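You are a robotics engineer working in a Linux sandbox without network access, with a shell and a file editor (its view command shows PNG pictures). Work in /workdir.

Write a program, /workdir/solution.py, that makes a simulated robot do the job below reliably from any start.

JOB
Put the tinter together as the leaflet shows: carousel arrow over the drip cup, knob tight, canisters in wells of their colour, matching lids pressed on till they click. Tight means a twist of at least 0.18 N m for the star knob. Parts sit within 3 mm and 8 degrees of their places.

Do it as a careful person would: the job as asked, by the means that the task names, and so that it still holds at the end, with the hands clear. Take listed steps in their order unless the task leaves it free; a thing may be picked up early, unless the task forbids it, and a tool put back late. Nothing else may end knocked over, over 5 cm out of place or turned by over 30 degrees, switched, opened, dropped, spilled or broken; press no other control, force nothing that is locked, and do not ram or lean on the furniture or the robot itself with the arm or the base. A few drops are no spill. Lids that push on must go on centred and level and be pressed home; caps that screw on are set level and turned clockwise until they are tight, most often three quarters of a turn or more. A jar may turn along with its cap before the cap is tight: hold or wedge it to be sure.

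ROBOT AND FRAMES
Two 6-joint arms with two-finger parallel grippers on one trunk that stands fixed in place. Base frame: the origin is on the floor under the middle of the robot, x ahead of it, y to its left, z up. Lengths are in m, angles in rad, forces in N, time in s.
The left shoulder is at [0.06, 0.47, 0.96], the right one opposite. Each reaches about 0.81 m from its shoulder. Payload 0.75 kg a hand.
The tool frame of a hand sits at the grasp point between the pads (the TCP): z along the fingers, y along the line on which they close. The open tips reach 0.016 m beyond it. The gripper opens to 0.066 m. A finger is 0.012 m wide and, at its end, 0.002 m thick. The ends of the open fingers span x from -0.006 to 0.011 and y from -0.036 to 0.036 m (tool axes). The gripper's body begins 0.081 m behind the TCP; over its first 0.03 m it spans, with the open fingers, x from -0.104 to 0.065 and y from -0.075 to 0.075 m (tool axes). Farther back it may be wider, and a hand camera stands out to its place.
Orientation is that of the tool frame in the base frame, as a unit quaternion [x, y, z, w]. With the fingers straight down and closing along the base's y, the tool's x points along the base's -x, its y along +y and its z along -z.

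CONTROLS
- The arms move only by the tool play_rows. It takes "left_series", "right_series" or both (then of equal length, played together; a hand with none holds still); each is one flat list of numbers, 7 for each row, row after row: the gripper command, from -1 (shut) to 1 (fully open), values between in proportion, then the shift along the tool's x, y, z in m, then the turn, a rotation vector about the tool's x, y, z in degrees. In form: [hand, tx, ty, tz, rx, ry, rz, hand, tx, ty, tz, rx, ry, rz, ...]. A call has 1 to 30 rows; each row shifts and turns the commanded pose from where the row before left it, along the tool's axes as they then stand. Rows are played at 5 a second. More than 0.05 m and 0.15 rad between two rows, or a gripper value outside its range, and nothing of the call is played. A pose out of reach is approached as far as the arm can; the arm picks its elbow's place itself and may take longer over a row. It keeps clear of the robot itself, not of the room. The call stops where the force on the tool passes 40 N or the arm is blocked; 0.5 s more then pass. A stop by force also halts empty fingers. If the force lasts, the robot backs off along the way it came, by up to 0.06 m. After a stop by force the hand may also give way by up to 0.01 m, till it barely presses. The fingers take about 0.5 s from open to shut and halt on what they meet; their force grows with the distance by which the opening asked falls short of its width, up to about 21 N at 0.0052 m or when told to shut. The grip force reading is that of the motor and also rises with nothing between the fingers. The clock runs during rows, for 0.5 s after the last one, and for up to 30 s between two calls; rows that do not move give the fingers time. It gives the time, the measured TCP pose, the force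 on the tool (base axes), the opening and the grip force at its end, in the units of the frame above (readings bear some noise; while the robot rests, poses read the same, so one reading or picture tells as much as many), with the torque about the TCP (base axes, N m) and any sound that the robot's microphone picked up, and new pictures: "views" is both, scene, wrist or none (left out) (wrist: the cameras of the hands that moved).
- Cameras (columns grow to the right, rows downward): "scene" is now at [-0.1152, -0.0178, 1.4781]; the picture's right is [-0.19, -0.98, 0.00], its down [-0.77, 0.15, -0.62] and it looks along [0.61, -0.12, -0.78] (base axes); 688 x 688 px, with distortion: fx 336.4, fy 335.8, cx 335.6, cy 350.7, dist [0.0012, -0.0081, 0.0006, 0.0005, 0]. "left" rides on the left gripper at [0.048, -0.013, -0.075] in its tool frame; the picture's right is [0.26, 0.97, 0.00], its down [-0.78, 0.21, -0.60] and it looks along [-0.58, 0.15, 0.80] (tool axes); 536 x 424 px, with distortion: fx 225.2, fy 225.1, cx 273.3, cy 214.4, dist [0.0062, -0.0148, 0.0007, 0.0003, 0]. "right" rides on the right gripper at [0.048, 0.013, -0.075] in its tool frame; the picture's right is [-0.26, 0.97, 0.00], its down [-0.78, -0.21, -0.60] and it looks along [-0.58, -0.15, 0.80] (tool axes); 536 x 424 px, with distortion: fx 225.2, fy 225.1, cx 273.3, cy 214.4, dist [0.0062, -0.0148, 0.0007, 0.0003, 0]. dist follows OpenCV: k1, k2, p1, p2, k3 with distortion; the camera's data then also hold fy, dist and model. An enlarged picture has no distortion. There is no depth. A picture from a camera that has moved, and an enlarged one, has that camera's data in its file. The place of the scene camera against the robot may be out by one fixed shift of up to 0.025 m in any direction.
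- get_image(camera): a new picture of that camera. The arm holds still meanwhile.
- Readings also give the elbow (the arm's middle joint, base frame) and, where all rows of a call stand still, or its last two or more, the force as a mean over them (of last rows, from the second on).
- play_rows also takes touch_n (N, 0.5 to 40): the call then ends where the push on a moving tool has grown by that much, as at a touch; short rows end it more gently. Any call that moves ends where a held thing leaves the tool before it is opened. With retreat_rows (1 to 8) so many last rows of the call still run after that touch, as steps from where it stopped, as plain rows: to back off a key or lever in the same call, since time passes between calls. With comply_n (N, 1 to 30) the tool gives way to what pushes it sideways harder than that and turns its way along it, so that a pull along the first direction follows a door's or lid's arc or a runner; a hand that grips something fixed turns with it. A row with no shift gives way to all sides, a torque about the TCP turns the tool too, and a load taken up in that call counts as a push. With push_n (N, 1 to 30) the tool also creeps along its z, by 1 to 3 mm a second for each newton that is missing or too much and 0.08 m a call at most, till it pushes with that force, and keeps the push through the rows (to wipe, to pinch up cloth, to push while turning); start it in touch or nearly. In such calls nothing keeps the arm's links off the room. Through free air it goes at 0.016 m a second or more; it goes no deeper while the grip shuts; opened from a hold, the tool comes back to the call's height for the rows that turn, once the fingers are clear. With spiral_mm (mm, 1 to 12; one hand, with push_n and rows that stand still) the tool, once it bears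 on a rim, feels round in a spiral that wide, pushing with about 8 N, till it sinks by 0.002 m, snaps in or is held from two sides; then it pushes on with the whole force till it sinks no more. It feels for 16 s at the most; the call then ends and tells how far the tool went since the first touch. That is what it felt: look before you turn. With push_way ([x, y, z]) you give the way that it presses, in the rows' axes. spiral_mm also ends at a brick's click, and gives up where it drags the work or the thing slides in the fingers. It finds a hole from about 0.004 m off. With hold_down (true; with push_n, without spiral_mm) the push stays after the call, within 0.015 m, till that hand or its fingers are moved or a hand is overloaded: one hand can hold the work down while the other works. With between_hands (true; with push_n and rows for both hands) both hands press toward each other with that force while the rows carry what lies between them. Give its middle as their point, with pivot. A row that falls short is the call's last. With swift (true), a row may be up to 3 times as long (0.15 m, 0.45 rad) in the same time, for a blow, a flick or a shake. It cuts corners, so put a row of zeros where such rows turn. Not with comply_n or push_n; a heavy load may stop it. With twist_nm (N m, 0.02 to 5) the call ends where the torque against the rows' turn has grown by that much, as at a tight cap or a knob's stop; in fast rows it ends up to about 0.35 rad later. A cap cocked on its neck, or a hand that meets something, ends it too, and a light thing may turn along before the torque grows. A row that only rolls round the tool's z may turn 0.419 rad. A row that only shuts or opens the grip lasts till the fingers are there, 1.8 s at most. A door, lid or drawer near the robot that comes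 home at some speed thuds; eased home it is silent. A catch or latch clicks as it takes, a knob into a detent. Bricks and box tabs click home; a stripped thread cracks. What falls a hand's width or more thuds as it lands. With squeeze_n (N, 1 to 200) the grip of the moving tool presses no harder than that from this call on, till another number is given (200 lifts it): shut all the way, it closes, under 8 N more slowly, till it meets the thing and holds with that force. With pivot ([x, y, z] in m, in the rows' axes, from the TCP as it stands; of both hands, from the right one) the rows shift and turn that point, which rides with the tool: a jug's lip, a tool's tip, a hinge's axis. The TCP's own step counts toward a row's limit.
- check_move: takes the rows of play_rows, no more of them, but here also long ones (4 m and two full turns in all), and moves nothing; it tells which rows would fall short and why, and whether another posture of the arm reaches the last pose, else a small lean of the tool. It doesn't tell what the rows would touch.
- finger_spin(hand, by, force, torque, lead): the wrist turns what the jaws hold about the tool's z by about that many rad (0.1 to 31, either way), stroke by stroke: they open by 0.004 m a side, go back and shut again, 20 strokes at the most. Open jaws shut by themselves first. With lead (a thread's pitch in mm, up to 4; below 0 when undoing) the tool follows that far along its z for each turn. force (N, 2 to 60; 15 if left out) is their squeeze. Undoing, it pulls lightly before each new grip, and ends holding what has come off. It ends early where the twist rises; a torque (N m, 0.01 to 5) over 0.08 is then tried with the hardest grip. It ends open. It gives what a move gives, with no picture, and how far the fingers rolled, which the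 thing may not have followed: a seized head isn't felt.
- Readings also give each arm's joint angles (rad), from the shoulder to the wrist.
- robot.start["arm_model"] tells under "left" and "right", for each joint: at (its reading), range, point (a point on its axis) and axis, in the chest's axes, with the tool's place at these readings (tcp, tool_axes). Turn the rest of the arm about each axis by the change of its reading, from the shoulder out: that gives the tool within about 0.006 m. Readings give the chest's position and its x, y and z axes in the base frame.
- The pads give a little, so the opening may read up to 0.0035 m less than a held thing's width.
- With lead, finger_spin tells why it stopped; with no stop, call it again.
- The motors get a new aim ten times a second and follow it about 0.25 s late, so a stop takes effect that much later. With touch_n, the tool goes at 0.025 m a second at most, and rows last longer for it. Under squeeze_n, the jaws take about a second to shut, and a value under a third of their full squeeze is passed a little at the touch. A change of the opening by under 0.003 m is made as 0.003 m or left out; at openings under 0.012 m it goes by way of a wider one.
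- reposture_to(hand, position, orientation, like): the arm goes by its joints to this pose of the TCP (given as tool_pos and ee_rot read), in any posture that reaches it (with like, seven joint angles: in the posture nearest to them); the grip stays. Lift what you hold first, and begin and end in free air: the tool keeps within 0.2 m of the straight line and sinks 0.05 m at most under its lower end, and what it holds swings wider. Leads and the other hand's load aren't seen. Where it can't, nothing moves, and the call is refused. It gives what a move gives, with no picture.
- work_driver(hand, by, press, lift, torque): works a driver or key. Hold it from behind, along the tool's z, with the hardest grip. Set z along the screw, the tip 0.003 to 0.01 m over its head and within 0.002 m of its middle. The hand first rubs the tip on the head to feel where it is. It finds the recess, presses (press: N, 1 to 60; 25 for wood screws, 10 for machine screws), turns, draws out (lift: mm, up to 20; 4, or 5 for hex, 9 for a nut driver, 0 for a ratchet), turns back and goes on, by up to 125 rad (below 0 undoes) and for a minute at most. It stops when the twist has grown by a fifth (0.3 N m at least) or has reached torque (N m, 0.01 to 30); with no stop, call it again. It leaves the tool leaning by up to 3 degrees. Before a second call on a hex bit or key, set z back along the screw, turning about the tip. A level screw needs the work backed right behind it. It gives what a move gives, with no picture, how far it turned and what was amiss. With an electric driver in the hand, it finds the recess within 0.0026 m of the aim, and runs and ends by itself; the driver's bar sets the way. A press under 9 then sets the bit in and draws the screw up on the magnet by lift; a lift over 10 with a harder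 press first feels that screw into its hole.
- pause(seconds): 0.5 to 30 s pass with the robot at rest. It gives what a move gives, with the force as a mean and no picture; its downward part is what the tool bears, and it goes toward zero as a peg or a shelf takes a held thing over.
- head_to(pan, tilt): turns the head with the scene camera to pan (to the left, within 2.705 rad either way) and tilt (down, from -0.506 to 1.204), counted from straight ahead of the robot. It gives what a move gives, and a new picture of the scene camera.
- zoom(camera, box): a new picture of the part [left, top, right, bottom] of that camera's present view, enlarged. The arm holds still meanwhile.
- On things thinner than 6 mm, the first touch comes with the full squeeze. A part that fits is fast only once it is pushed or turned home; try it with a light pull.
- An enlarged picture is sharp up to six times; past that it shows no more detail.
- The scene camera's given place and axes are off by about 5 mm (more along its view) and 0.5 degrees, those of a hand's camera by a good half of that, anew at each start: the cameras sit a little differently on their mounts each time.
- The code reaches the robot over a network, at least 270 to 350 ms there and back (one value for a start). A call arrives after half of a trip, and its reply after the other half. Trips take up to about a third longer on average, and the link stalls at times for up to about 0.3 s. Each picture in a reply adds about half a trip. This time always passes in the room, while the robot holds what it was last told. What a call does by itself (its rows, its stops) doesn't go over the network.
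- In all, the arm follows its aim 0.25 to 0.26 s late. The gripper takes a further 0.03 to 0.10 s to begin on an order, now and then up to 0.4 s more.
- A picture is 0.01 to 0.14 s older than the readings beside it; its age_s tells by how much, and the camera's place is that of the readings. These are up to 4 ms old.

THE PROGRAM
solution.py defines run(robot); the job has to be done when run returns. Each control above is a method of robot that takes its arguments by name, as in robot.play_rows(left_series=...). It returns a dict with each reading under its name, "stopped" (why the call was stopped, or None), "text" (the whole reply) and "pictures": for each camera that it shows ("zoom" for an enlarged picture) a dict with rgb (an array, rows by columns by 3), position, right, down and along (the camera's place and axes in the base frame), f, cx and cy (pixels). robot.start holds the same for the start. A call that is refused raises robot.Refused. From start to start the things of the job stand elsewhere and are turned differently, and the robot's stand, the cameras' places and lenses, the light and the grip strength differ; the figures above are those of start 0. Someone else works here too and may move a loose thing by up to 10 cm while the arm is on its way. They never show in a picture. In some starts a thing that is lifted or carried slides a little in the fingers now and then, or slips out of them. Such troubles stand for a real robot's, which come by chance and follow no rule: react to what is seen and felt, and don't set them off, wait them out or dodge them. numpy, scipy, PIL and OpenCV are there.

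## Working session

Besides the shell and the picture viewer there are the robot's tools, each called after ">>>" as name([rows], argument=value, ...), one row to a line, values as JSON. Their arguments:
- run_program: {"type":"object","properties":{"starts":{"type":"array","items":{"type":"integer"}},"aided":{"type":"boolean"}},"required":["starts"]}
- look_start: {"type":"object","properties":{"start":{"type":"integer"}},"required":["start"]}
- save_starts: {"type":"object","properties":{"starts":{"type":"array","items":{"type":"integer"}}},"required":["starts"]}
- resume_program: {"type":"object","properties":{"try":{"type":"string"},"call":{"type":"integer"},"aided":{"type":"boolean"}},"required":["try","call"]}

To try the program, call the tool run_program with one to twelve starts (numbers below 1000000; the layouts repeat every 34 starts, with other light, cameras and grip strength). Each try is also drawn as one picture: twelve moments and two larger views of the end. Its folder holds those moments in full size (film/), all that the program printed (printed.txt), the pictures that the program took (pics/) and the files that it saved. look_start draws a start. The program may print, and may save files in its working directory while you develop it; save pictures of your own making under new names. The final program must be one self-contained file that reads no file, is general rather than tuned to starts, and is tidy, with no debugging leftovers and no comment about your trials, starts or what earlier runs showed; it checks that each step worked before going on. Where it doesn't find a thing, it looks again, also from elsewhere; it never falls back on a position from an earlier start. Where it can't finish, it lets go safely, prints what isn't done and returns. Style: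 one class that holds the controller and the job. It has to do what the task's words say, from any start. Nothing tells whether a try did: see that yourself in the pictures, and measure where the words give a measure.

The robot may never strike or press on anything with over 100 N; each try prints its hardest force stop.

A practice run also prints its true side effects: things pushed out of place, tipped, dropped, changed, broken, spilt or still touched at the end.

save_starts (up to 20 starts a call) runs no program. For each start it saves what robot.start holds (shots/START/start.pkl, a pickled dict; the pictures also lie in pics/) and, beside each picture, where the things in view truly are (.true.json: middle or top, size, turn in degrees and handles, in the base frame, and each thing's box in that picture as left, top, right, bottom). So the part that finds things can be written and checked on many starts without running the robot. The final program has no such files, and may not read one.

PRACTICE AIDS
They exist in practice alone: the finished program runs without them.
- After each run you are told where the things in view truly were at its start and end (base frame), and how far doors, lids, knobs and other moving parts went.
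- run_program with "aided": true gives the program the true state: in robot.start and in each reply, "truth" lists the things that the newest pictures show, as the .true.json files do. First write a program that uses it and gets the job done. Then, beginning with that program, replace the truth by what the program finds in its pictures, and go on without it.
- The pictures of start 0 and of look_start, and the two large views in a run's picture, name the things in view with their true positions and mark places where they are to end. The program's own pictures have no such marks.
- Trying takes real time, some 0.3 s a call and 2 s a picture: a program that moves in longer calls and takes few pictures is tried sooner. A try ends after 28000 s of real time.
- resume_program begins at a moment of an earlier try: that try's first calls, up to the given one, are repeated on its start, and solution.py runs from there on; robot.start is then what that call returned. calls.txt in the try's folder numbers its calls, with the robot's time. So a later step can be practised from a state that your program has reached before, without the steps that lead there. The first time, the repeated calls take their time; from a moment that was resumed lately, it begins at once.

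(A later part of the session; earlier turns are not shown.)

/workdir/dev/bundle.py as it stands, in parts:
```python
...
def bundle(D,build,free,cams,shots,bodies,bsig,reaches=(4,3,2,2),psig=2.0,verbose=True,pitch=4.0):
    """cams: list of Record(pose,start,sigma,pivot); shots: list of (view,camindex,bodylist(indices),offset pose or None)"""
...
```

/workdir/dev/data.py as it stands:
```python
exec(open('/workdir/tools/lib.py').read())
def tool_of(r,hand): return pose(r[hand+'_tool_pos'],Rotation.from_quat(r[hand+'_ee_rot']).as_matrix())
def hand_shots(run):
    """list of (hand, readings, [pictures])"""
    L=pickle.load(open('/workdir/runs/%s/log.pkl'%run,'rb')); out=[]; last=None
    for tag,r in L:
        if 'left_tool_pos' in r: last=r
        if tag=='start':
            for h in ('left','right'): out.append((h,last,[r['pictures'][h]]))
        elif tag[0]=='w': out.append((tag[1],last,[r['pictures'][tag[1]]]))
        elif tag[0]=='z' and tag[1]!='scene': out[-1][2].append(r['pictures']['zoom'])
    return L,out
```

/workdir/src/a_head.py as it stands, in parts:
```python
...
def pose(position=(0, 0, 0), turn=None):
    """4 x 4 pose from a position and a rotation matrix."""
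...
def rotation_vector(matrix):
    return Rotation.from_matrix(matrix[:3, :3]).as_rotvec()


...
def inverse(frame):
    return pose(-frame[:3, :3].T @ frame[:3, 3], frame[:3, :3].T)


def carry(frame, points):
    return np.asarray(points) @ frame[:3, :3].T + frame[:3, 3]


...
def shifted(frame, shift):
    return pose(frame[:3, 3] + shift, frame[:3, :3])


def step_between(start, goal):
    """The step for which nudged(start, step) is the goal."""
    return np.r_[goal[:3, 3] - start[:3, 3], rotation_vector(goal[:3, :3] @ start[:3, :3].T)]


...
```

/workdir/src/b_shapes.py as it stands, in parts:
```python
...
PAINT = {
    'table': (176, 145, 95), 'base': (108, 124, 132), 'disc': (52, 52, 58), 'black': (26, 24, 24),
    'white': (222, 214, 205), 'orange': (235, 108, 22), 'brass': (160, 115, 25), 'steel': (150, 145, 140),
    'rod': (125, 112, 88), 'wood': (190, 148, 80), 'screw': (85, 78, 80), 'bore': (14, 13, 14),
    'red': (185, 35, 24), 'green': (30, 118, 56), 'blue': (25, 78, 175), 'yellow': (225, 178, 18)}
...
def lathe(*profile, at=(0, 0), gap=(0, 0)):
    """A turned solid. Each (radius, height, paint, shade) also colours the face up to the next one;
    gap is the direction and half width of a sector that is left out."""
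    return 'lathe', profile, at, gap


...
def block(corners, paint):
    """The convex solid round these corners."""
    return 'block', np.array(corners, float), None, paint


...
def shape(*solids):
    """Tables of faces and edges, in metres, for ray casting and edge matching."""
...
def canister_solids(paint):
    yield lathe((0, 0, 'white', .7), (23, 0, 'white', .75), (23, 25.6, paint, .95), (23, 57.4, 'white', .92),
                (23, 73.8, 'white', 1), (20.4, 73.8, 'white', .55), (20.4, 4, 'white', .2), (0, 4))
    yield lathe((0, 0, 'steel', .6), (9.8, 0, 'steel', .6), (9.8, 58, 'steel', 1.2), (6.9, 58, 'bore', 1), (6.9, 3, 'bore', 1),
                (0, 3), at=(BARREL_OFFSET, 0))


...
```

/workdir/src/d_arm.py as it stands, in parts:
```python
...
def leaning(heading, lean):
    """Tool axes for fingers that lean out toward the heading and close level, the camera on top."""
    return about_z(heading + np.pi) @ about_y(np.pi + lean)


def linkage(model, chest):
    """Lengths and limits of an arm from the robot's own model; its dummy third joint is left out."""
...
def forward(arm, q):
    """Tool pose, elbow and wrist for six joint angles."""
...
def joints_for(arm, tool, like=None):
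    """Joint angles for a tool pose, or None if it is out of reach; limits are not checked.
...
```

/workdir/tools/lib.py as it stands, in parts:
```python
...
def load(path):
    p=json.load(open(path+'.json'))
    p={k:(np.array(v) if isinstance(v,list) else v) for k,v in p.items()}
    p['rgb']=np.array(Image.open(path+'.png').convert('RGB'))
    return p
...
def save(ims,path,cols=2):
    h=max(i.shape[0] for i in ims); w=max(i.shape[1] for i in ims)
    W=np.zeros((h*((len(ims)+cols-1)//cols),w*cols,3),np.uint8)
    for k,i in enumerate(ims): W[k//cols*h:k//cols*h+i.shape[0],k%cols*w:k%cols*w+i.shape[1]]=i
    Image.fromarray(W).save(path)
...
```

```bash
cd /workdir && python - <<'EOF'
s=open('src/b_shapes.py').read()
s=s.replace("""'bore': (14, 13, 14),""","""'bore': (10, 9, 9),
    'shaded': (150, 136, 108), 'mirror': (104, 82, 44),""")
s=s.replace("""lathe((0, 0, 'white', .7), (23, 0, 'white', .75), (23, 25.6, paint, .95), (23, 57.4, 'white', .92),
                (23, 73.8, 'white', 1), (20.4, 73.8, 'white', .55), (20.4, 4, 'white', .2), (0, 4))""","""lathe((0, 0, 'shaded', 1), (23, 0, 'shaded', 1), (23, 25.6, paint, .8), (23, 57.4, 'white', .88),
                (23, 73.8, 'white', 1), (20.4, 73.8, 'shaded', .65), (20.4, 4, 'shaded', .17), (0, 4))""")
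s=s.replace("(0, 0, 'steel', .6), (9.8, 0, 'steel', .6), (9.8, 58, 'steel', 1.2)","(0, 0, 'mirror', 1), (9.8, 0, 'mirror', 1), (9.8, 58, 'steel', 1)")
s=s.replace("'rod': (125, 112, 88)","'rod': (130, 104, 62)").replace("'screw': (85, 78, 80)","'screw': (100, 88, 82)").replace("'disc': (52, 52, 58)","'disc': (57, 56, 58)").replace("'base': (108, 124, 132)","'base': (108, 124, 128)").replace("'black': (26, 24, 24)","'black': (26, 21, 19)")
open('src/b_shapes.py','w').write(s)
EOF
cat > /tmp/t.py <<'EOF'
exec(open('/workdir/dev/bundle.py').read())
from scipy.optimize import least_squares
D,bodies,cams,shots,reads,mount40=pickle.load(open('dev/dims40.pkl','rb'))
_,mount6,out=pickle.load(open('dev/fit6.pkl','rb'))
st=pickle.load(open('shots/6/start.pkl','rb'))
A={h:linkage(st['arm_model'][h],np.array(st['chest position'])) for h in ('left','right')}
data={}
for k,(h,q,T,T2,cam,vs) in enumerate(out[:19]): data.setdefault((6,h),[]).append((np.delete(q,2),T,shifted(cams[k].pose,[0,0,.0008])@inverse(mount6[h][1])))
for h,q,T,k in reads: data.setdefault((40,h),[]).append((np.delete(q,2),T,shifted(cams[k].pose,[0,0,.0008])@inverse(mount40[h][1])))
def jac(arm,q):
    T=forward(arm,q)[0]; return np.array([step_between(T,forward(arm,q+1e-5*e)[0])/1e-5 for e in np.eye(6)]).T
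def grav(arm,q):
    def U(q):
        T,el,wr=forward(arm,q); return 9.81*(0.8*(arm.shoulder[2]+el[2])/2+0.7*(el[2]+wr[2])/2+0.8*(wr[2]+T[2,2]*0.08)+0.12*carry(T,[-.05,0,-.11])[2])
    return -np.array([(U(q+1e-5*e)-U(q))/1e-5 for e in np.eye(6)])
np.set_printoptions(precision=2)
for key,rows in data.items():
    arm=A[key[1]]; print(key)
    for q,T,T2 in rows:
        J=jac(arm,q); d=step_between(T,T2); W=np.array([1000]*3+[1/DEG*4]*3)
        dq=np.linalg.lstsq(np.vstack([J*W[:,None],np.eye(6)*20]),np.r_[d*W,np.zeros(6)],rcond=None)[0]
        print(q,'dq deg',dq/DEG,'tau',grav(arm,q),'fk',(T[:3,3]-forward(arm,q)[0][:3,3])*1000)
pickle.dump((A,data),open('dev/armerr.pkl','wb'))
EOF
python /tmp/t.py
```

```text
(6, 'left')
[0.93 0.42 1.16 0.   1.58 0.93] dq deg [-0.98 -0.4   0.44  1.95  0.13  0.38] tau [-0.    7.27  3.76  0.05  0.02 -0.  ] fk [ 0.75  0.48 -0.96]
[ 0.59  0.49  1.76  2.55 -0.53  1.04] dq deg [-0.86 -0.08 -0.15  2.18  0.19  0.31] tau [-0.    7.01  3.18  0.14 -0.15  0.  ] fk [-0.57 -0.05 -0.77]
[0.2  0.33 2.29 1.82 0.68 0.67] dq deg [-1.04 -0.17 -0.17  1.24  0.44  1.24] tau [-0.    5.27  2.25 -0.21 -0.44 -0.  ] fk [-0.14  0.21  0.32]
[ 0.29  0.38  2.08  2.49 -0.43  1.2 ] dq deg [-0.92  0.01 -0.16  2.46  0.4  -0.  ] tau [-0.    5.84  2.57  0.1  -0.08  0.  ] fk [ 0.22 -0.24 -0.22]
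[ 0.14  0.69  1.48  2.64 -0.61  0.94] dq deg [-0.69  0.18 -0.65  2.26 -0.23  0.25] tau [-0.    8.05  3.34  0.14 -0.17  0.  ] fk [-0.19 -0.73 -0.66]
[ 0.21  0.47  2.22  0.73 -0.64  2.78] dq deg [-0.58  0.22  0.16  1.88 -0.28  1.35] tau [-0.    5.9   2.16  0.12  0.56  0.  ] fk [ 0.03 -0.26 -0.47]
[ 0.41  0.11  2.37  2.4  -0.54  1.56] dq deg [-1.12 -0.04 -0.18  2.52  0.5  -0.37] tau [-0.    4.25  2.44  0.13  0.01  0.  ] fk [-0.94  0.06 -0.21]
[ 0.57  0.21  2.35  2.06 -0.4   1.72] dq deg [-0.91 -0.11 -0.13  2.56  0.39 -0.19] tau [-0.    4.66  2.25  0.12  0.06  0.  ] fk [ 0.21 -0.15  0.05]
(6, 'right')
[0.68 0.02 1.46 0.   1.68 0.68] dq deg [-1.54 -0.19 -0.13  3.43  0.27 -2.96] tau [-0.    5.08  3.75  0.04  0.03 -0.  ] fk [-0.08  0.15 -0.34]
[0.34 0.07 1.92 0.57 0.76 2.08] dq deg [-1.85 -0.16  0.1   3.87  0.47 -3.36] tau [-0.    5.3   3.68 -0.22  0.18 -0.  ] fk [-0.61  0.5  -0.02]
[0.56 0.29 2.   0.8  0.46 1.91] dq deg [-1.58 -0.36  0.31  3.54  0.37 -2.96] tau [-0.    5.96  3.11 -0.15  0.12 -0.  ] fk [-0.38  0.14 -0.62]
[0.06 0.25 2.35 1.52 0.85 0.71] dq deg [-1.86 -0.04 -0.09  2.55  0.65 -2.16] tau [-0.    4.75  2.13 -0.27 -0.43 -0.  ] fk [-1.07  0.41 -0.3 ]
[ 0.55  0.42  1.81  2.45 -0.49  1.09] dq deg [-1.52 -0.46  0.79  3.1   0.77 -2.45] tau [-0.    6.77  3.26  0.15 -0.16  0.  ] fk [-0.47  0.98 -0.21]
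[ 0.59  0.4   2.06  1.15 -0.56  2.39] dq deg [-1.67 -0.37  0.61  1.84  0.35 -1.3 ] tau [-0.    6.23  2.83  0.21  0.44  0.  ] fk [-1.39  1.52 -0.57]
[ 0.4   0.72  1.31  1.96 -0.53  1.46] dq deg [-1.42 -0.33  0.76  2.21  0.72 -1.44] tau [-0.    8.64  3.84  0.29 -0.05  0.  ] fk [-1.38  1.47 -0.21]
[0.64 0.76 1.07 0.65 0.79 2.14] dq deg [-1.35 -0.45  0.49  3.66  0.12 -2.92] tau [-0.    8.91  3.97 -0.28  0.24 -0.  ] fk [-0.34  0.84 -1.08]
[ 0.9   0.77  1.07  2.49 -0.77  0.99] dq deg [-1.34 -0.98  1.56  3.16  0.85 -2.24] tau [-0.    8.95  3.97  0.27 -0.24  0.  ] fk [-0.72  0.86 -0.25]
[0.81 0.68 1.27 0.3  0.76 2.55] dq deg [-1.39 -0.65  0.92  3.83 -0.29 -3.16] tau [-0.    8.39  3.73 -0.12  0.24 -0.  ] fk [-0.07 -0.41 -0.05]
[ 0.89  0.5   1.98  0.64 -0.6   2.72] dq deg [-1.56 -0.56  0.77  1.91  0.03 -1.29] tau [-0.    6.79  2.9   0.15  0.6   0.  ] fk [-1.62  0.22 -1.34]
(40, 'right')
[0.34 0.07 1.92 0.57 0.75 2.08] dq deg [-1.76 -0.38  0.41  4.19  0.28 -3.62] tau [-0.    5.3   3.69 -0.22  0.18  0.  ] fk [ 0.04  0.02 -0.87]
[0.56 0.29 2.   0.79 0.45 1.92] dq deg [-1.51 -0.49  0.58  4.23  0.21 -3.63] tau [-0.    5.96  3.11 -0.15  0.12 -0.  ] fk [-0.13 -0.32 -1.4 ]
[0.06 0.25 2.36 1.53 0.84 0.7 ] dq deg [-1.84 -0.11  0.15  2.8   0.84 -2.49] tau [-0.    4.74  2.12 -0.26 -0.44 -0.  ] fk [ 0.37 -0.82 -0.48]
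[ 0.55  0.42  1.81  2.45 -0.5   1.09] dq deg [-1.33 -0.47  0.83  2.76  0.84 -1.95] tau [-0.    6.77  3.26  0.16 -0.16  0.  ] fk [-0.11 -0.47 -0.47]
[ 0.59  0.4   2.07  1.14 -0.56  2.4 ] dq deg [-1.48 -0.39  0.74  1.46  0.11 -0.76] tau [-0.    6.22  2.82  0.21  0.44  0.  ] fk [-0.88  0.54  0.12]
[ 0.4   0.72  1.31  1.96 -0.53  1.46] dq deg [-1.29 -0.44  1.02  1.61  0.82 -0.7 ] tau [-0.    8.63  3.84  0.29 -0.05  0.  ] fk [ 0.    0.56 -0.63]
[0.64 0.76 1.06 0.65 0.8  2.14] dq deg [-1.31 -0.63  0.92  4.12 -0.18 -3.37] tau [-0.    8.93  3.98 -0.28  0.24 -0.  ] fk [ 0.93 -0.63 -0.61]
[ 0.9   0.77  1.07  2.49 -0.77  0.99] dq deg [-1.18 -0.95  1.59  2.79  1.02 -1.8 ] tau [-0.    8.95  3.98  0.27 -0.25  0.  ] fk [-1.06 -0.44 -1.28]
[0.8  0.68 1.27 0.3  0.76 2.55] dq deg [-1.33 -0.85  1.34  4.13 -0.67 -3.38] tau [-0.    8.39  3.73 -0.12  0.24 -0.  ] fk [ 0.76 -0.88 -0.66]
[ 0.89  0.51  1.98  0.64 -0.61  2.72] dq deg [-1.38 -0.52  0.86  1.8  -0.32 -1.08] tau [-0.    6.8   2.89  0.15  0.61  0.  ] fk [-0.77 -0.7  -0.1 ]
(40, 'left')
[ 0.59  0.49  1.76  2.55 -0.53  1.05] dq deg [-0.98 -0.06 -0.    2.14  0.74  0.37] tau [-0.    7.02  3.18  0.14 -0.15  0.  ] fk [-1.02 -0.4  -0.54]
[0.35 0.51 1.81 0.87 0.51 1.73] dq deg [-0.92  0.07 -0.32  1.82  0.84  0.72] tau [-0.    6.93  2.99 -0.18  0.05 -0.  ] fk [-0.29  0.83 -0.25]
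[0.2  0.33 2.28 1.8  0.68 0.69] dq deg [-1.07 -0.05 -0.24  1.32  0.72  1.06] tau [-0.    5.29  2.27 -0.22 -0.44 -0.  ] fk [-1.36  0.16 -0.64]
[ 0.29  0.38  2.08  2.49 -0.43  1.2 ] dq deg [-0.97  0.02 -0.11  2.02  0.8   0.38] tau [-0.    5.84  2.57  0.1  -0.08  0.  ] fk [-0.73 -0.04 -0.3 ]
[ 0.14  0.7   1.47  2.65 -0.61  0.93] dq deg [-0.75  0.16 -0.43  2.01  0.39  0.52] tau [-0.    8.06  3.35  0.14 -0.17  0.  ] fk [-0.35 -0.1  -0.12]
[ 0.22  0.47  2.22  0.74 -0.64  2.77] dq deg [-0.78  0.29  0.17  0.88 -0.35  2.14] tau [-0.    5.9   2.16  0.12  0.56  0.  ] fk [ 0.03 -0.85 -0.13]
[ 0.41  0.11  2.37  2.41 -0.54  1.56] dq deg [-1.09 -0.11  0.01  1.73  0.82  0.52] tau [-0.    4.25  2.44  0.13  0.01  0.  ] fk [-0.85 -0.53 -0.59]
[ 0.57  0.21  2.35  2.06 -0.4   1.73] dq deg [-1.   -0.1   0.07  1.35  0.77  0.97] tau [-0.    4.66  2.26  0.12  0.06  0.  ] fk [-0.72 -0.48 -0.28]
```

```bash
cd /workdir && cat > /tmp/t.py <<'EOF'
exec(open('/workdir/dev/bundle.py').read())
A,data=pickle.load(open('dev/armerr.pkl','rb'))
def jac(arm,q):
    T=forward(arm,q)[0]; return np.array([step_between(T,forward(arm,q+1e-5*e)[0])/1e-5 for e in np.eye(6)]).T
def grav(arm,q):
    def U(q):
        T,el,wr=forward(arm,q); return 9.81*(0.8*(arm.shoulder[2]+el[2])/2+0.7*(el[2]+wr[2])/2+0.8*(wr[2]+T[2,2]*0.08)+0.12*carry(T,[-.05,0,-.11])[2])
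    return -np.array([(U(q+1e-5*e)-U(q))/1e-5 for e in np.eye(6)])
def skew(v): return np.cross(np.eye(3),v)
np.set_printoptions(precision=2)
def feats(arm,q,T,use):
    J=jac(arm,q); tau=grav(arm,q); R=T[:3,:3]; F=[]
    if 'off' in use: F.append(J*np.array([2,2,2,3,2,3])*DEG)
    if 'shift' in use: F.append(np.vstack([np.eye(3),np.zeros((3,3))])*3*MM)
    if 'tilt' in use: F.append(np.vstack([np.cross(np.eye(3),T[:3,3]-arm.shoulder).T,np.eye(3)])*0.7*DEG)
    if 'tool' in use: F.append(np.block([[R*2*MM,np.zeros((3,3))],[np.zeros((3,3)),R*1.5*DEG]]))
    if 'flex' in use: F.append((J*tau/np.array([1,5,3,.3,.5,1])*DEG)[:,1:5])
    if 'play' in use: F.append((J*np.tanh(tau/0.05)*DEG)[:,3:5])
    if 'gain' in use: F.append((J*(q-[.4,.4,1.8,1.5,0,1.5])*DEG))
    return np.hstack(F)
W=np.array([1000/0.7]*3+[1/DEG/0.2]*3)
for use in (['off'],['off','shift'],['off','tool'],['off','tilt','shift'],['off','flex'],['off','play'],['off','gain'],['off','tool','shift','tilt'],['off','tool','flex'],['off','tool','play'],['off','tool','shift','tilt','flex','play'],['off','tool','shift','tilt','flex','play','gain']):
    E=[];P=[]
    for key,rows in data.items():
        arm=A[key[1]]
        F=[feats(arm,q,T,use)*W[:,None] for q,T,T2 in rows]; y=[step_between(T,T2)*W for q,T,T2 in rows]
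        for k in range(len(rows)):
            X=np.vstack(F[:k]+F[k+1:]); Y=np.concatenate(y[:k]+y[k+1:]); p=np.linalg.solve(X.T@X+np.eye(X.shape[1]),X.T@Y)
            E.append((y[k]-F[k]@p)/W*[1000,1000,1000,1/DEG,1/DEG,1/DEG])
        P.append(p)
    print(use,np.sqrt(np.mean(np.square(E),0)))
    if len(use)>=6 or use==['off','tool']: print(np.array(P))
EOF
python /tmp/t.py
```

```text
['off'] [0.89 1.03 0.63 0.26 0.23 0.21]
['off', 'shift'] [0.66 0.59 0.66 0.14 0.17 0.11]
['off', 'tool'] [0.87 0.87 0.59 0.13 0.17 0.09]
[[-0.46  0.01 -0.04  0.67  0.22  0.12  0.02  0.37 -0.31 -0.01 -0.06 -0.08]
 [-0.69 -0.17  0.11  1.17  0.   -0.74 -0.7  -0.01 -0.11  0.23  0.04 -0.35]
 [-0.64 -0.18  0.13  1.14  0.   -0.71 -0.72 -0.17 -0.2   0.26  0.2  -0.33]
 [-0.42  0.08 -0.11  0.65  0.22  0.2   0.29  0.06 -0.39 -0.17  0.1  -0.03]]
['off', 'tilt', 'shift'] [0.56 0.63 0.53 0.11 0.17 0.1 ]
['off', 'flex'] [0.97 1.1  0.74 0.27 0.23 0.22]
['off', 'play'] [1.06 1.08 0.71 0.28 0.22 0.29]
['off', 'gain'] [0.76 1.04 0.79 0.31 0.27 0.24]
['off', 'tool', 'shift', 'tilt'] [0.49 0.51 0.48 0.11 0.17 0.09]
['off', 'tool', 'flex'] [0.95 0.94 0.66 0.14 0.17 0.1 ]
['off', 'tool', 'play'] [0.89 0.89 0.61 0.13 0.16 0.1 ]
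['off', 'tool', 'shift', 'tilt', 'flex', 'play'] [0.55 0.57 0.53 0.12 0.18 0.1 ]
[[-0.3  -0.06  0.07  0.64  0.24  0.19  0.79  0.4  -0.77 -0.25 -0.18  0.1   0.1  -0.11 -0.99  0.15 -0.08 -0.09  0.    0.05 -0.1  -0.2   0.04  0.07]
 [-0.43 -0.02  0.07  1.1   0.   -0.64  0.09 -1.28  0.44  0.23  0.11 -0.16 -0.39  0.39  0.22  0.02  0.04 -0.32  0.02 -0.15 -0.12  0.02  0.05 -0.05]
 [-0.43 -0.08  0.08  1.1   0.   -0.64  0.07 -1.18  0.15  0.23  0.09 -0.15 -0.19 -0.04 -0.01  0.07  0.2  -0.33  0.03 -0.06 -0.14  0.08  0.11 -0.1 ]
 [-0.25 -0.18  0.07  0.64  0.24  0.26  0.58  0.57 -0.83 -0.1  -0.08  0.07  0.34 -0.3  -0.79  0.01  0.03 -0.06  0.18 -0.14 -0.11 -0.17  0.06  0.08]]
['off', 'tool', 'shift', 'tilt', 'flex', 'play', 'gain'] [0.78 0.63 0.67 0.14 0.18 0.19]
[[-0.3  -0.    0.16  0.69  0.22  0.19  0.4   0.48 -0.68 -0.07 -0.02  0.1   0.09 -0.04 -1.01  0.09 -0.14 -0.1  -0.03 -0.4  -0.12 -0.16 -0.08  0.03 -0.23  0.01 -0.12 -0.02  0.11  0.22]
 [-0.43 -0.1  -0.01  1.1  -0.01 -0.64  0.06 -1.31  0.43  0.24  0.09 -0.16 -0.42  0.41  0.21  0.02  0.03 -0.32  0.17 -0.02 -0.13  0.15  0.05 -0.13  0.02 -0.09  0.14  0.    0.07 -0.  ]
 [-0.43 -0.17  0.06  1.1   0.   -0.64  0.06 -1.2   0.17  0.25  0.05 -0.15 -0.19 -0.02  0.    0.07  0.2  -0.33  0.19 -0.03 -0.11  0.14  0.06 -0.12  0.02 -0.13  0.08  0.05  0.02  0.02]
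 [-0.28 -0.08 -0.1   0.66  0.24  0.25  0.1   0.64 -0.77  0.08  0.05  0.08  0.16 -0.11 -0.83 -0.07 -0.06 -0.06  0.11 -0.17 -0.32 -0.06  0.09  0.02 -0.3   0.22  0.17 -0.02  0.23  0.18]]
```

```bash
cd /workdir
cat > solution.py <<'EOF'
exec(open('/workdir/tools/lib.py').read())
LOG=[]
def run(robot):
    H=('left','right')
    A={h:linkage(robot.start['arm_model'][h],np.array(robot.start['chest position'])) for h in H}
    def tool(r,h): return pose(r[h+'_tool_pos'],Rotation.from_quat(r[h+'_ee_rot']).as_matrix())
    rng=np.random.default_rng(1)
    for p,hd,l in (([0.5,0.2,0.98],10,35),([0.66,0.22,0.98],15,55),([0.38,0.35,0.95],30,30),([0.55,0.15,0.97],-70,40)):
        cmd={};q={}
        for h,s in zip(H,(1,-1)):
            T=pose(np.array(p)*[1,s,1],leaning(hd*s*DEG,l*DEG)); q[h]=joints_for(A[h],T)
            r=robot.reposture_to(hand=h,position=list(T[:3,3]),orientation=list(Rotation.from_matrix(T[:3,:3]).as_quat()),like=list(np.insert(q[h],2,0)))
            cmd[h]=T; LOG.append(('go',h,r['time_s'],q[h].copy(),tool(r,h),r[h+'_joint angles'],r[h+'_contact_force']))
        q0={h:q[h].copy() for h in H}
        for k in range(26):
            ser={}
            for h in H:
                if k%13==12: new=q[h]
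                elif k%2==0: new=q0[h]+rng.uniform(-1,1,6)*[.03,.04,.05,.06,.06,.06]
                else: new=q[h]+rng.uniform(-1,1,6)*0.012
                rows=[]
                for f in (1/3,2/3,1):
                    T=forward(A[h],q[h]+f*(new-q[h]))[0]; d=inverse(cmd[h])@T
                    rows+=[1,*d[:3,3],*(rotation_vector(d)/DEG)]; cmd[h]=T
                rows+=[1,0,0,0,0,0,0]*(20 if k%13==12 else 1)
                q[h]=new; ser[h+'_series']=[float(x) for x in rows]
            r=robot.play_rows(**ser)
            for h in H: LOG.append(('rows',h,r['time_s'],q[h].copy(),tool(r,h),r[h+'_joint angles'],r[h+'_contact_force']))
            if r['stopped']: print(r['stopped'])
    pickle.dump((A,LOG),open('log.pkl','wb'))
EOF
```

```text
(no output)
```

>>> run_program(starts=[1,2])

```text
start 1: the program ran to its end; ended at 223 s after 112 calls; force stops 0; side effects: none; picture: runs/007_start1/film.png
truly, at the start (base frame, m): drip cup middle [0.355, 0.323, 0.756], turned -115.0 degrees; tinter carousel middle [0.455, 0.137, 0.757], turned -88.0 degrees; brass spacer middle [0.516, 0.339, 0.744], turned -116.0 degrees; red tint canister middle [0.4, -0.405, 0.777], turned 2.0 degrees; tint stirrer middle [0.645, -0.259, 0.794], turned -10.0 degrees; pump plunger middle [0.726, -0.272, 0.799], turned -73.0 degrees; yellow tint canister middle [0.314, -0.153, 0.777], turned 31.0 degrees; tint stirrer middle [0.624, -0.334, 0.794], turned -9.0 degrees; pump plunger middle [0.741, -0.319, 0.799], turned -73.0 degrees; blue tint canister middle [0.337, -0.488, 0.777], turned -13.0 degrees; tint stirrer middle [0.634, -0.422, 0.794], turned -15.0 degrees; pump plunger middle [0.755, -0.367, 0.799], turned -73.0 degrees; green tint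 canister middle [0.425, -0.217, 0.777], turned -5.0 degrees; tint stirrer middle [0.717, -0.496, 0.794], turned 18.0 degrees; pump plunger middle [0.769, -0.415, 0.799], turned -73.0 degrees; star knob middle [0.708, 0.273, 0.754], turned -52.0 degrees
truly, at the end (base frame, m): drip cup middle [0.355, 0.323, 0.756], turned -115.0 degrees; tinter carousel middle [0.455, 0.137, 0.757], turned -88.0 degrees; brass spacer middle [0.516, 0.339, 0.744], turned -116.0 degrees; red tint canister middle [0.4, -0.405, 0.777], turned 2.0 degrees; tint stirrer middle [0.645, -0.259, 0.794], turned -10.0 degrees; pump plunger middle [0.726, -0.272, 0.799], turned -73.0 degrees; yellow tint canister middle [0.314, -0.153, 0.777], turned 31.0 degrees; tint stirrer middle [0.624, -0.334, 0.794], turned -9.0 degrees; pump plunger middle [0.741, -0.319, 0.799], turned -73.0 degrees; blue tint canister middle [0.337, -0.488, 0.777], turned -13.0 degrees; tint stirrer middle [0.634, -0.422, 0.794], turned -15.0 degrees; pump plunger middle [0.755, -0.367, 0.799], turned -73.0 degrees; green tint canister middle [0.425, -0.217, 0.777], turned -5.0 degrees; tint stirrer middle [0.717, -0.496, 0.794], turned 18.0 degrees; pump plunger middle [0.769, -0.415, 0.799], turned -73.0 degrees; star knob middle [0.708, 0.273, 0.754], turned -52.0 degrees

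start 2: the program ran to its end; ended at 221 s after 112 calls; force stops 0; side effects: none; picture: runs/007_start2/film.png
truly, at the start (base frame, m): drip cup middle [0.418, 0.337, 0.756], turned -120.0 degrees; tinter carousel middle [0.499, 0.152, 0.757], turned -93.0 degrees; brass spacer middle [0.518, 0.356, 0.744], turned -63.0 degrees; red tint canister middle [0.425, -0.408, 0.777], turned -31.0 degrees; tint stirrer middle [0.605, -0.231, 0.794], turned 19.0 degrees; pump plunger middle [0.771, -0.27, 0.799], turned -106.0 degrees; yellow tint canister middle [0.389, -0.243, 0.777], turned 30.0 degrees; tint stirrer middle [0.639, -0.347, 0.794], turned 6.0 degrees; pump plunger middle [0.757, -0.318, 0.799], turned -106.0 degrees; blue tint canister middle [0.314, -0.383, 0.777], turned -15.0 degrees; tint stirrer middle [0.601, -0.412, 0.794], turned 13.0 degrees; pump plunger middle [0.743, -0.366, 0.799], turned -106.0 degrees; green tint canister middle [0.412, -0.329, 0.777], turned 0.0 degrees; tint stirrer middle [0.643, -0.496, 0.794], turned 0.0 degrees; pump plunger middle [0.729, -0.414, 0.799], turned -106.0 degrees; star knob middle [0.692, 0.327, 0.754], turned -110.0 degrees
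truly, at the end (base frame, m): drip cup middle [0.418, 0.337, 0.756], turned -120.0 degrees; tinter carousel middle [0.499, 0.152, 0.757], turned -93.0 degrees; brass spacer middle [0.518, 0.356, 0.744], turned -63.0 degrees; red tint canister middle [0.425, -0.408, 0.777], turned -31.0 degrees; tint stirrer middle [0.605, -0.231, 0.794], turned 19.0 degrees; yellow tint canister middle [0.389, -0.243, 0.777], turned 30.0 degrees; tint stirrer middle [0.639, -0.347, 0.794], turned 6.0 degrees; pump plunger middle [0.757, -0.318, 0.799], turned -106.0 degrees; blue tint canister middle [0.314, -0.383, 0.777], turned -15.0 degrees; tint stirrer middle [0.601, -0.412, 0.794], turned 13.0 degrees; pump plunger middle [0.743, -0.366, 0.799], turned -106.0 degrees; green tint canister middle [0.412, -0.329, 0.777], turned 0.0 degrees; tint stirrer middle [0.643, -0.496, 0.794], turned 0.0 degrees; pump plunger middle [0.729, -0.414, 0.799], turned -106.0 degrees; star knob middle [0.692, 0.327, 0.754], turned -110.0 degrees; red canister lid middle [0.543, -0.329, 0.748], turned -75.0 degrees
```

```bash
cd /workdir && python -c "import matplotlib" 2>&1; cat > /tmp/t.py <<'EOF'
exec(open('/workdir/dev/bundle.py').read())
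def plot(series,W=420,H=260):
    im=np.full((H,W,3),255,np.uint8)
    X=np.concatenate([s[0] for s in series]);Y=np.concatenate([s[1] for s in series])
    x0,x1,y0,y1=X.min(),X.max(),Y.min(),Y.max()
    f=lambda x,y:(int(10+(x-x0)/(x1-x0+1e-9)*(W-20)),int(H-10-(y-y0)/(y1-y0+1e-9)*(H-20)))
    cv2.line(im,f(x0,0),f(x1,0),(200,200,200))
    for x,y,c in series:
        for a,b in zip(x,y): cv2.circle(im,f(a,b),2,c,-1)
    cv2.putText(im,'x %.3f..%.3f y %.4f..%.4f'%(x0,x1,y0,y1),(5,12),0,0.4,(0,0,0)); return im
def grav(arm,q):
    def U(q):
        T,el,wr=forward(arm,q); return 9.81*(0.8*(arm.shoulder[2]+el[2])/2+0.7*(el[2]+wr[2])/2+0.8*(wr[2]+T[2,2]*0.08)+0.12*carry(T,[-.05,0,-.11])[2])
    return -np.array([(U(q+1e-5*e)-U(q))/1e-5 for e in np.eye(6)])
ims=[]; ALL={}
for s in (1,2):
    A,LOG=pickle.load(open('runs/007_start%d/log.pkl'%s,'rb'))
    for h in ('left','right'):
        R=[l for l in LOG if l[1]==h]
        qc=np.array([l[3] for l in R]); qr=np.array([joints_for(A[h],l[4],l[3]) for l in R]); qj=np.array([np.delete(l[5],2) for l in R])
        tau=np.array([grav(A[h],q) for q in qr]); dq=np.diff(qj,axis=0,prepend=qj[:1]); ALL[s,h]=(qc,qr,qj,tau,[l[0] for l in R])
        print(s,h,'ik-joint mean',(qr-qj).mean(0),'sd',(qr-qj).std(0))
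        for j in range(6):
            x=tau[:,j] if j in(1,2,3,4) else np.arange(len(qc))*1.0; y=(qj-qc)[:,j]; u=dq[:,j]>0.004; d=dq[:,j]<-0.004; o=~(u|d)
            ims.append(plot([(x[u],y[u],(255,0,0)),(x[d],y[d],(0,0,255)),(x[o],y[o],(150,150,150))],330,240))
save(ims,'/tmp/o.png',6); pickle.dump(ALL,open('dev/fric.pkl','wb'))
EOF
python /tmp/t.py
```

```text
Traceback (most recent call last):
  File "<string>", line 1, in <module>
    import matplotlib
ModuleNotFoundError: No module named 'matplotlib'
1 left ik-joint mean [-0.0001  0.      0.0002  0.0003  0.0002  0.0007] sd [0.0007 0.0008 0.0012 0.0016 0.0014 0.0016]
1 right ik-joint mean [-0.0002  0.0001 -0.0001  0.0005  0.0002  0.0005] sd [0.0006 0.0009 0.0014 0.0015 0.0015 0.0016]
2 left ik-joint mean [-0.0005  0.0005 -0.0008  0.0008  0.0001 -0.0004] sd [0.0008 0.0008 0.0013 0.0017 0.0014 0.0018]
2 right ik-joint mean [-0.      0.0007 -0.001   0.0005 -0.0001  0.0004] sd [0.0007 0.0009 0.0014 0.0018 0.0015 0.002 ]
```

View /tmp/o.png

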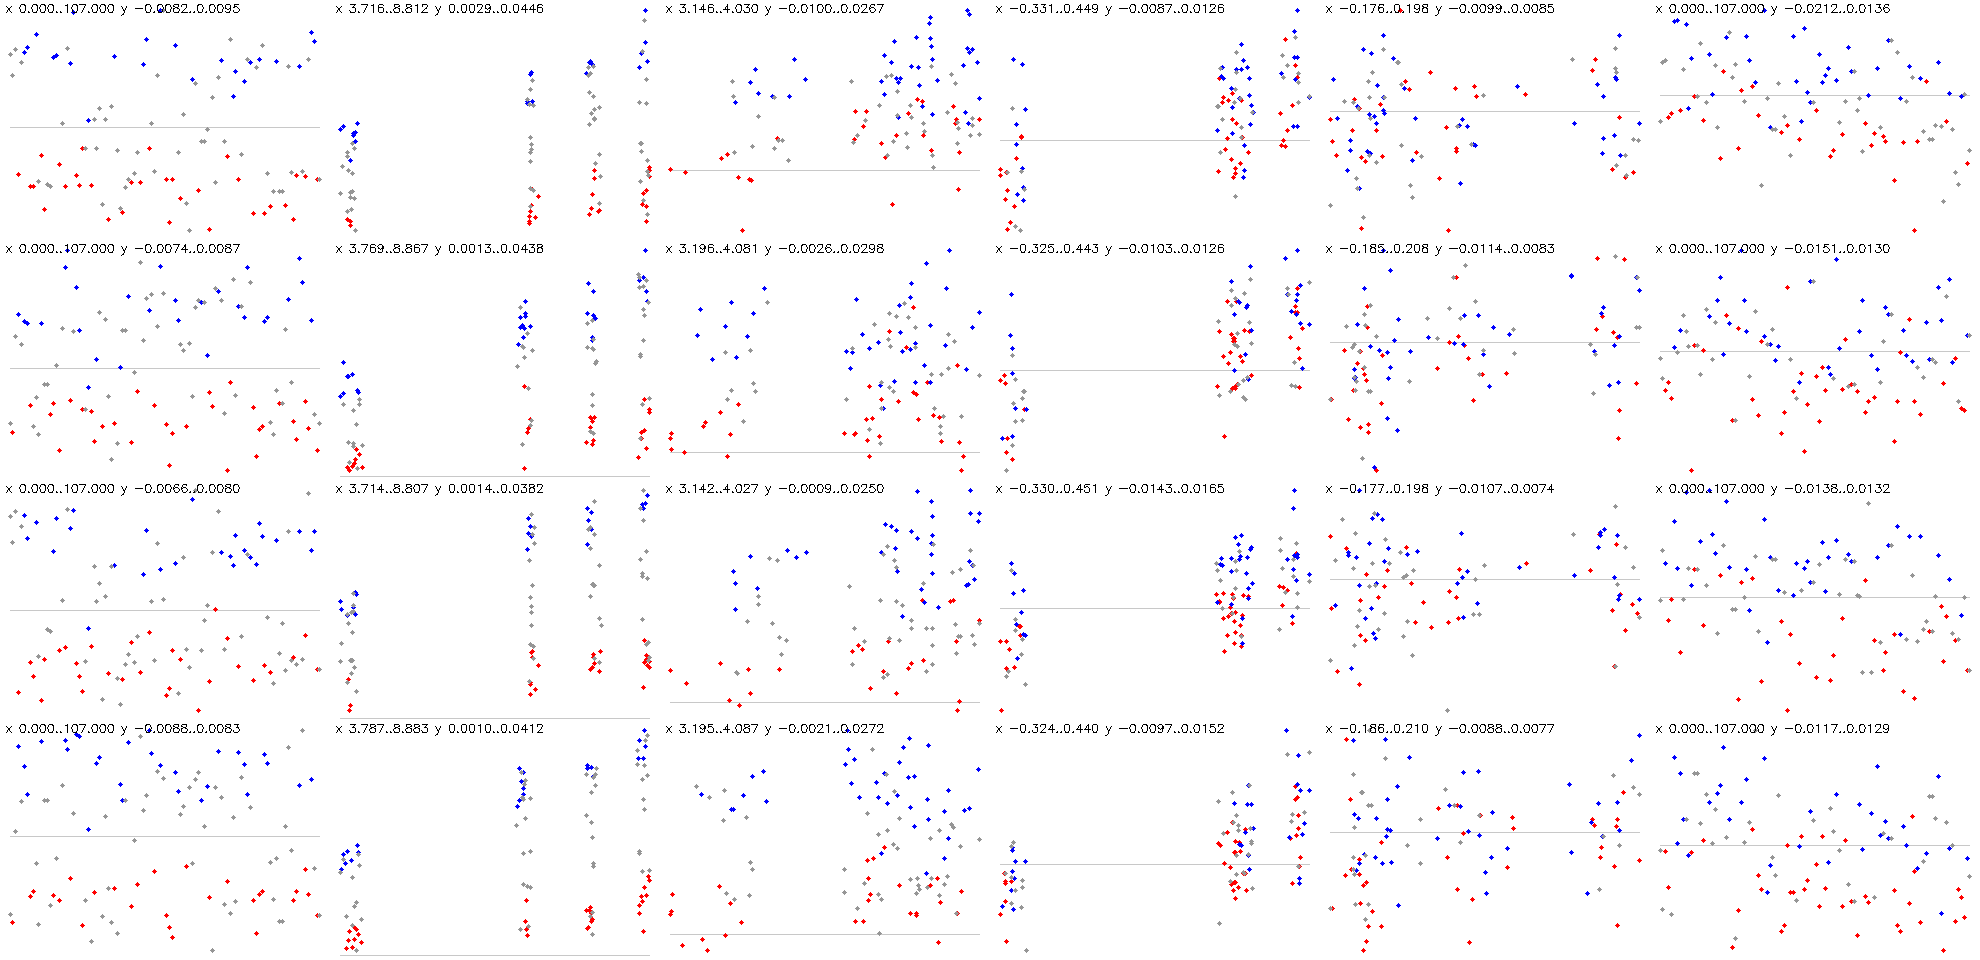

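```bash
cd /workdir && cat > /tmp/t.py <<'EOF'
exec(open('/workdir/dev/bundle.py').read())
ALL=pickle.load(open('dev/fric.pkl','rb'))
np.set_printoptions(precision=1,suppress=True)
A,LOG=pickle.load(open('runs/007_start1/log.pkl','rb'))
R=[l for l in LOG if l[1]=='right']
qc,qr,qj,tau,tag=ALL[1,'right']
f=lambda a:' '.join('%6.1f'%x for x in a)
for k in range(0,41):
    T=forward(A['right'],qc[k])[0]; d=step_between(T,R[k][4])
    print(tag[k][0],'dcmd',f((qc[k]-qc[k-1])*1000*(tag[k]!='go')),'| off',f((qr[k]-qc[k])*1000),'| cart',f(np.r_[d[:3]*1000]),'F',f(R[k][6]))
EOF
python /tmp/t.py
```

```text
g dcmd    0.0   -0.0    0.0    0.0   -0.0   -0.0 | off   -5.5    6.9   17.6   -0.6    2.0   -1.3 | cart   -1.5   -5.0   -9.6 F   -2.9   -2.1   -0.8
r dcmd   19.7   -7.3    5.0  -56.7   30.4    4.6 | off   -4.5   17.8    9.8   11.0   -7.6   -2.3 | cart   -2.1   -3.8  -14.0 F   -0.8   -1.4    0.3
r dcmd   -7.1   -5.7    6.0   -5.3   -0.4   11.5 | off    1.9   22.8    7.6    4.9    3.2   -2.4 | cart   -1.8    0.9  -14.8 F    3.2    2.4    0.6
r dcmd  -11.6  -17.8    1.4   95.2  -16.5   34.0 | off    4.0   28.0    8.0    2.2   -1.0   -2.7 | cart   -2.5    0.8  -17.3 F    2.0    1.7   -2.1
r dcmd    2.2   -5.8    8.2    0.2    0.3    6.1 | off    1.8   33.5   -0.1    2.4   -5.7   -4.0 | cart   -0.8    0.5  -17.3 F    2.4    3.0    0.0
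r dcmd  -21.7    3.0   15.0    9.9   31.4  -59.5 | off    4.7   26.8   -0.1    3.0   -7.6    2.1 | cart   -2.0    1.3  -14.1 F    2.5    1.9   -0.3
r dcmd   -6.8    3.3    7.3   11.1   -8.4   -0.4 | off    2.9   22.1    3.5    2.0   -1.5    0.3 | cart   -1.6    0.7  -12.6 F    1.1    1.4    0.2
r dcmd   45.0   61.0  -26.8  -85.0   -4.6  -30.8 | off   -3.5    8.5   14.7    0.7   -0.2    3.6 | cart   -2.0   -4.2   -9.6 F   -2.3   -0.9    1.4
r dcmd    4.6   -7.7   -2.5  -11.9   -5.7   -1.9 | off   -4.1   16.2   15.6    9.5   -2.0    4.2 | cart   -3.1   -4.2  -14.6 F   -1.8   -2.0   -1.5
r dcmd   -2.2  -12.6   17.5   23.4  -21.3    0.0 | off   -1.5   27.6    4.3    5.6    2.4    1.2 | cart   -0.9   -0.6  -15.7 F    3.9    2.3   -0.5
r dcmd    4.7   -8.9   -3.0   -1.9    4.0   -1.1 | off   -5.2   30.1    8.0    9.5   -6.8   -0.6 | cart   -1.8   -4.1  -19.0 F    2.3    1.1   -1.4
r dcmd  -50.2  -25.4  -49.7   -1.4  -31.6   46.7 | off    2.6   34.4    6.7    9.5  -10.9  -14.1 | cart   -3.2   -0.2  -21.2 F    0.3   -1.1   -2.7
r dcmd    4.6    0.0  -10.1   -0.3   -6.9   -8.8 | off   -1.4   26.5   16.6    3.2   -3.9    0.7 | cart   -2.7   -2.9  -19.9 F    2.6    0.9   -1.3
r dcmd    0.0    0.0    0.0    0.0    0.0    0.0 | off   -0.6   24.6   14.5    3.5   -5.0   -0.0 | cart   -2.7   -2.4  -18.3 F    1.9    0.8   -0.3
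r dcmd   11.2   -2.4   -4.9    8.3   -9.0    5.6 | off   -3.9   25.6   21.1   -1.1   -0.4   -0.9 | cart   -1.9   -4.6  -20.5 F    1.3    0.2   -1.3
r dcmd   15.2   41.6   38.8   -8.7   25.8   46.9 | off   -3.8    1.5   10.0   -0.7   -1.2    0.7 | cart   -0.9   -3.6   -4.3 F    0.2   -0.7    1.3
r dcmd   -2.8    0.1  -11.6   -0.2   11.3   -5.1 | off   -0.7    9.1   16.2    0.7   -6.9    5.7 | cart   -3.5   -4.0  -10.7 F   -2.6   -1.7   -0.2
r dcmd   25.3  -34.6   44.4   35.8   37.9  -32.1 | off   -5.7   30.1    3.3   -0.0   -4.4    3.6 | cart    0.8   -3.6  -16.6 F    3.7    3.0   -0.2
r dcmd   -8.9   -6.7    1.5   -2.7    7.0    2.5 | off    2.9   30.0    4.2    7.7   -9.8   -2.4 | cart   -3.1   -0.3  -17.8 F    2.5    2.9   -0.4
r dcmd  -46.5   62.7  -32.4   22.9  -40.2   -4.8 | off    7.5   10.3   15.1   -1.0   -3.5    2.6 | cart   -5.4   -0.1  -10.5 F   -3.5   -3.4   -0.6
r dcmd   -8.3    0.2   -8.5    5.2   -5.4   -8.8 | off    9.2   11.7   12.1   -1.7   -8.5    8.2 | cart   -5.6    0.4  -10.3 F   -3.0   -2.2    0.0
r dcmd   61.0  -13.6   21.7    3.3   54.5  -61.9 | off   -2.8   25.1    2.0    1.1   -8.1    7.9 | cart   -0.5   -3.0  -14.0 F    2.8    2.9    0.4
r dcmd   -5.1   -9.7    5.8    3.6    2.6  -11.2 | off    2.6   30.2    1.6    7.6   -3.1   -0.3 | cart   -2.3    0.8  -16.7 F    3.1    3.2   -1.3
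r dcmd  -39.2  -20.9  -26.6    1.1  -77.2   11.0 | off    5.6   31.8   22.5    0.8    8.2    5.6 | cart   -4.9    0.3  -23.6 F    0.3    1.5   -2.2
r dcmd   -8.8   -2.7   -3.9    9.0   -1.9  -10.0 | off    3.3   30.2   15.0    5.6   -2.5    3.6 | cart   -4.4   -0.7  -21.0 F   -0.7   -0.2   -0.5
r dcmd   33.7   18.9  -39.3  -18.2   58.4  117.3 | off   -4.1    9.5   21.9    9.4   -3.7   -8.8 | cart   -3.9   -5.0  -14.0 F   -2.2   -2.8   -0.8
r dcmd    0.0    0.0    0.0    0.0    0.0    0.0 | off   -3.2    9.7   19.2    9.0   -3.6   -8.3 | cart   -3.6   -4.2  -13.1 F   -1.8   -1.8   -0.3
g dcmd   -0.0    0.0   -0.0   -0.0    0.0    0.0 | off   -2.1    3.4   31.3    6.3    3.2    3.6 | cart   -4.4   -3.4  -15.3 F   -3.8   -3.2    0.1
r dcmd    8.7   35.8  -15.1   30.6  -52.2  -40.1 | off   -3.7    9.0   26.5   -0.7    6.1   13.2 | cart   -2.9   -4.1  -15.6 F   -5.2   -3.6   -0.3
r dcmd   11.2   -1.0    8.1  -10.7   -2.7    1.5 | off   -5.6   13.7   16.3    4.9    3.1    8.4 | cart   -1.5   -4.4  -15.4 F   -3.3   -2.7   -0.4
r dcmd  -46.0  -70.6  -21.9  -63.4  112.9  -21.1 | off    0.4   38.5   19.1   10.1   -2.2    1.7 | cart   -1.8   -0.2  -34.4 F    1.4   -0.1   -1.7
r dcmd   -5.5    1.8    7.3   -5.6   -5.2    7.8 | off    4.4   36.1   11.2    9.2    1.1   -2.9 | cart   -1.6    3.3  -29.2 F    2.4    1.2   -1.1
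r dcmd   13.4   13.5   20.9   51.7  -55.4   56.8 | off   -4.4   22.7   -1.8    3.1   -5.5   -5.0 | cart    1.1   -2.9  -14.4 F    2.4    1.3    0.1
r dcmd   -7.8   -0.4   -3.0    3.0   -0.0  -11.1 | off    2.7   22.9    5.4    4.2   -1.5    4.2 | cart   -1.3    1.4  -17.4 F    2.6    1.9    0.7
r dcmd    5.6   16.2   -2.5   10.3  -11.7   27.3 | off   -2.3    8.6   11.5    6.6   -0.6   -8.7 | cart   -1.6   -2.1  -10.8 F   -3.2   -0.4    0.1
r dcmd    4.6    8.0   -3.4   10.7    7.5   11.5 | off   -6.1    8.0   17.4   -0.7   -0.5    1.4 | cart   -1.1   -5.5  -12.0 F   -2.5   -1.4    0.6
r dcmd   14.4    7.8   -2.1   31.9   -4.5  -56.6 | off   -2.8    6.9   19.6    2.6   -1.5    5.0 | cart   -2.7   -3.7  -12.5 F   -4.0   -2.1   -0.3
r dcmd    3.5   -5.3    5.1   -6.8   -4.3    1.0 | off   -5.9   13.9   10.6    9.8   -0.6    1.8 | cart   -0.9   -4.0  -14.1 F   -0.7   -0.8    0.4
r dcmd  -26.6  -29.0   55.7  -24.5   59.7  -31.0 | off    0.5   37.2    2.0   14.2   -1.1   -0.9 | cart   -1.5    0.8  -26.0 F    4.2    4.5   -1.1
r dcmd   -5.7   -2.6    0.8   -8.2   -5.4   -1.9 | off    2.8   39.6    2.4    8.7    2.8    3.5 | cart   -1.4    2.5  -26.9 F    4.5    4.3   -1.1
r dcmd    0.0    0.0    0.0    0.0    0.0    0.0 | off    2.9   38.2    1.4    8.3   -2.0    0.7 | cart   -1.6    1.8  -25.8 F    2.9    1.6   -1.5
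```

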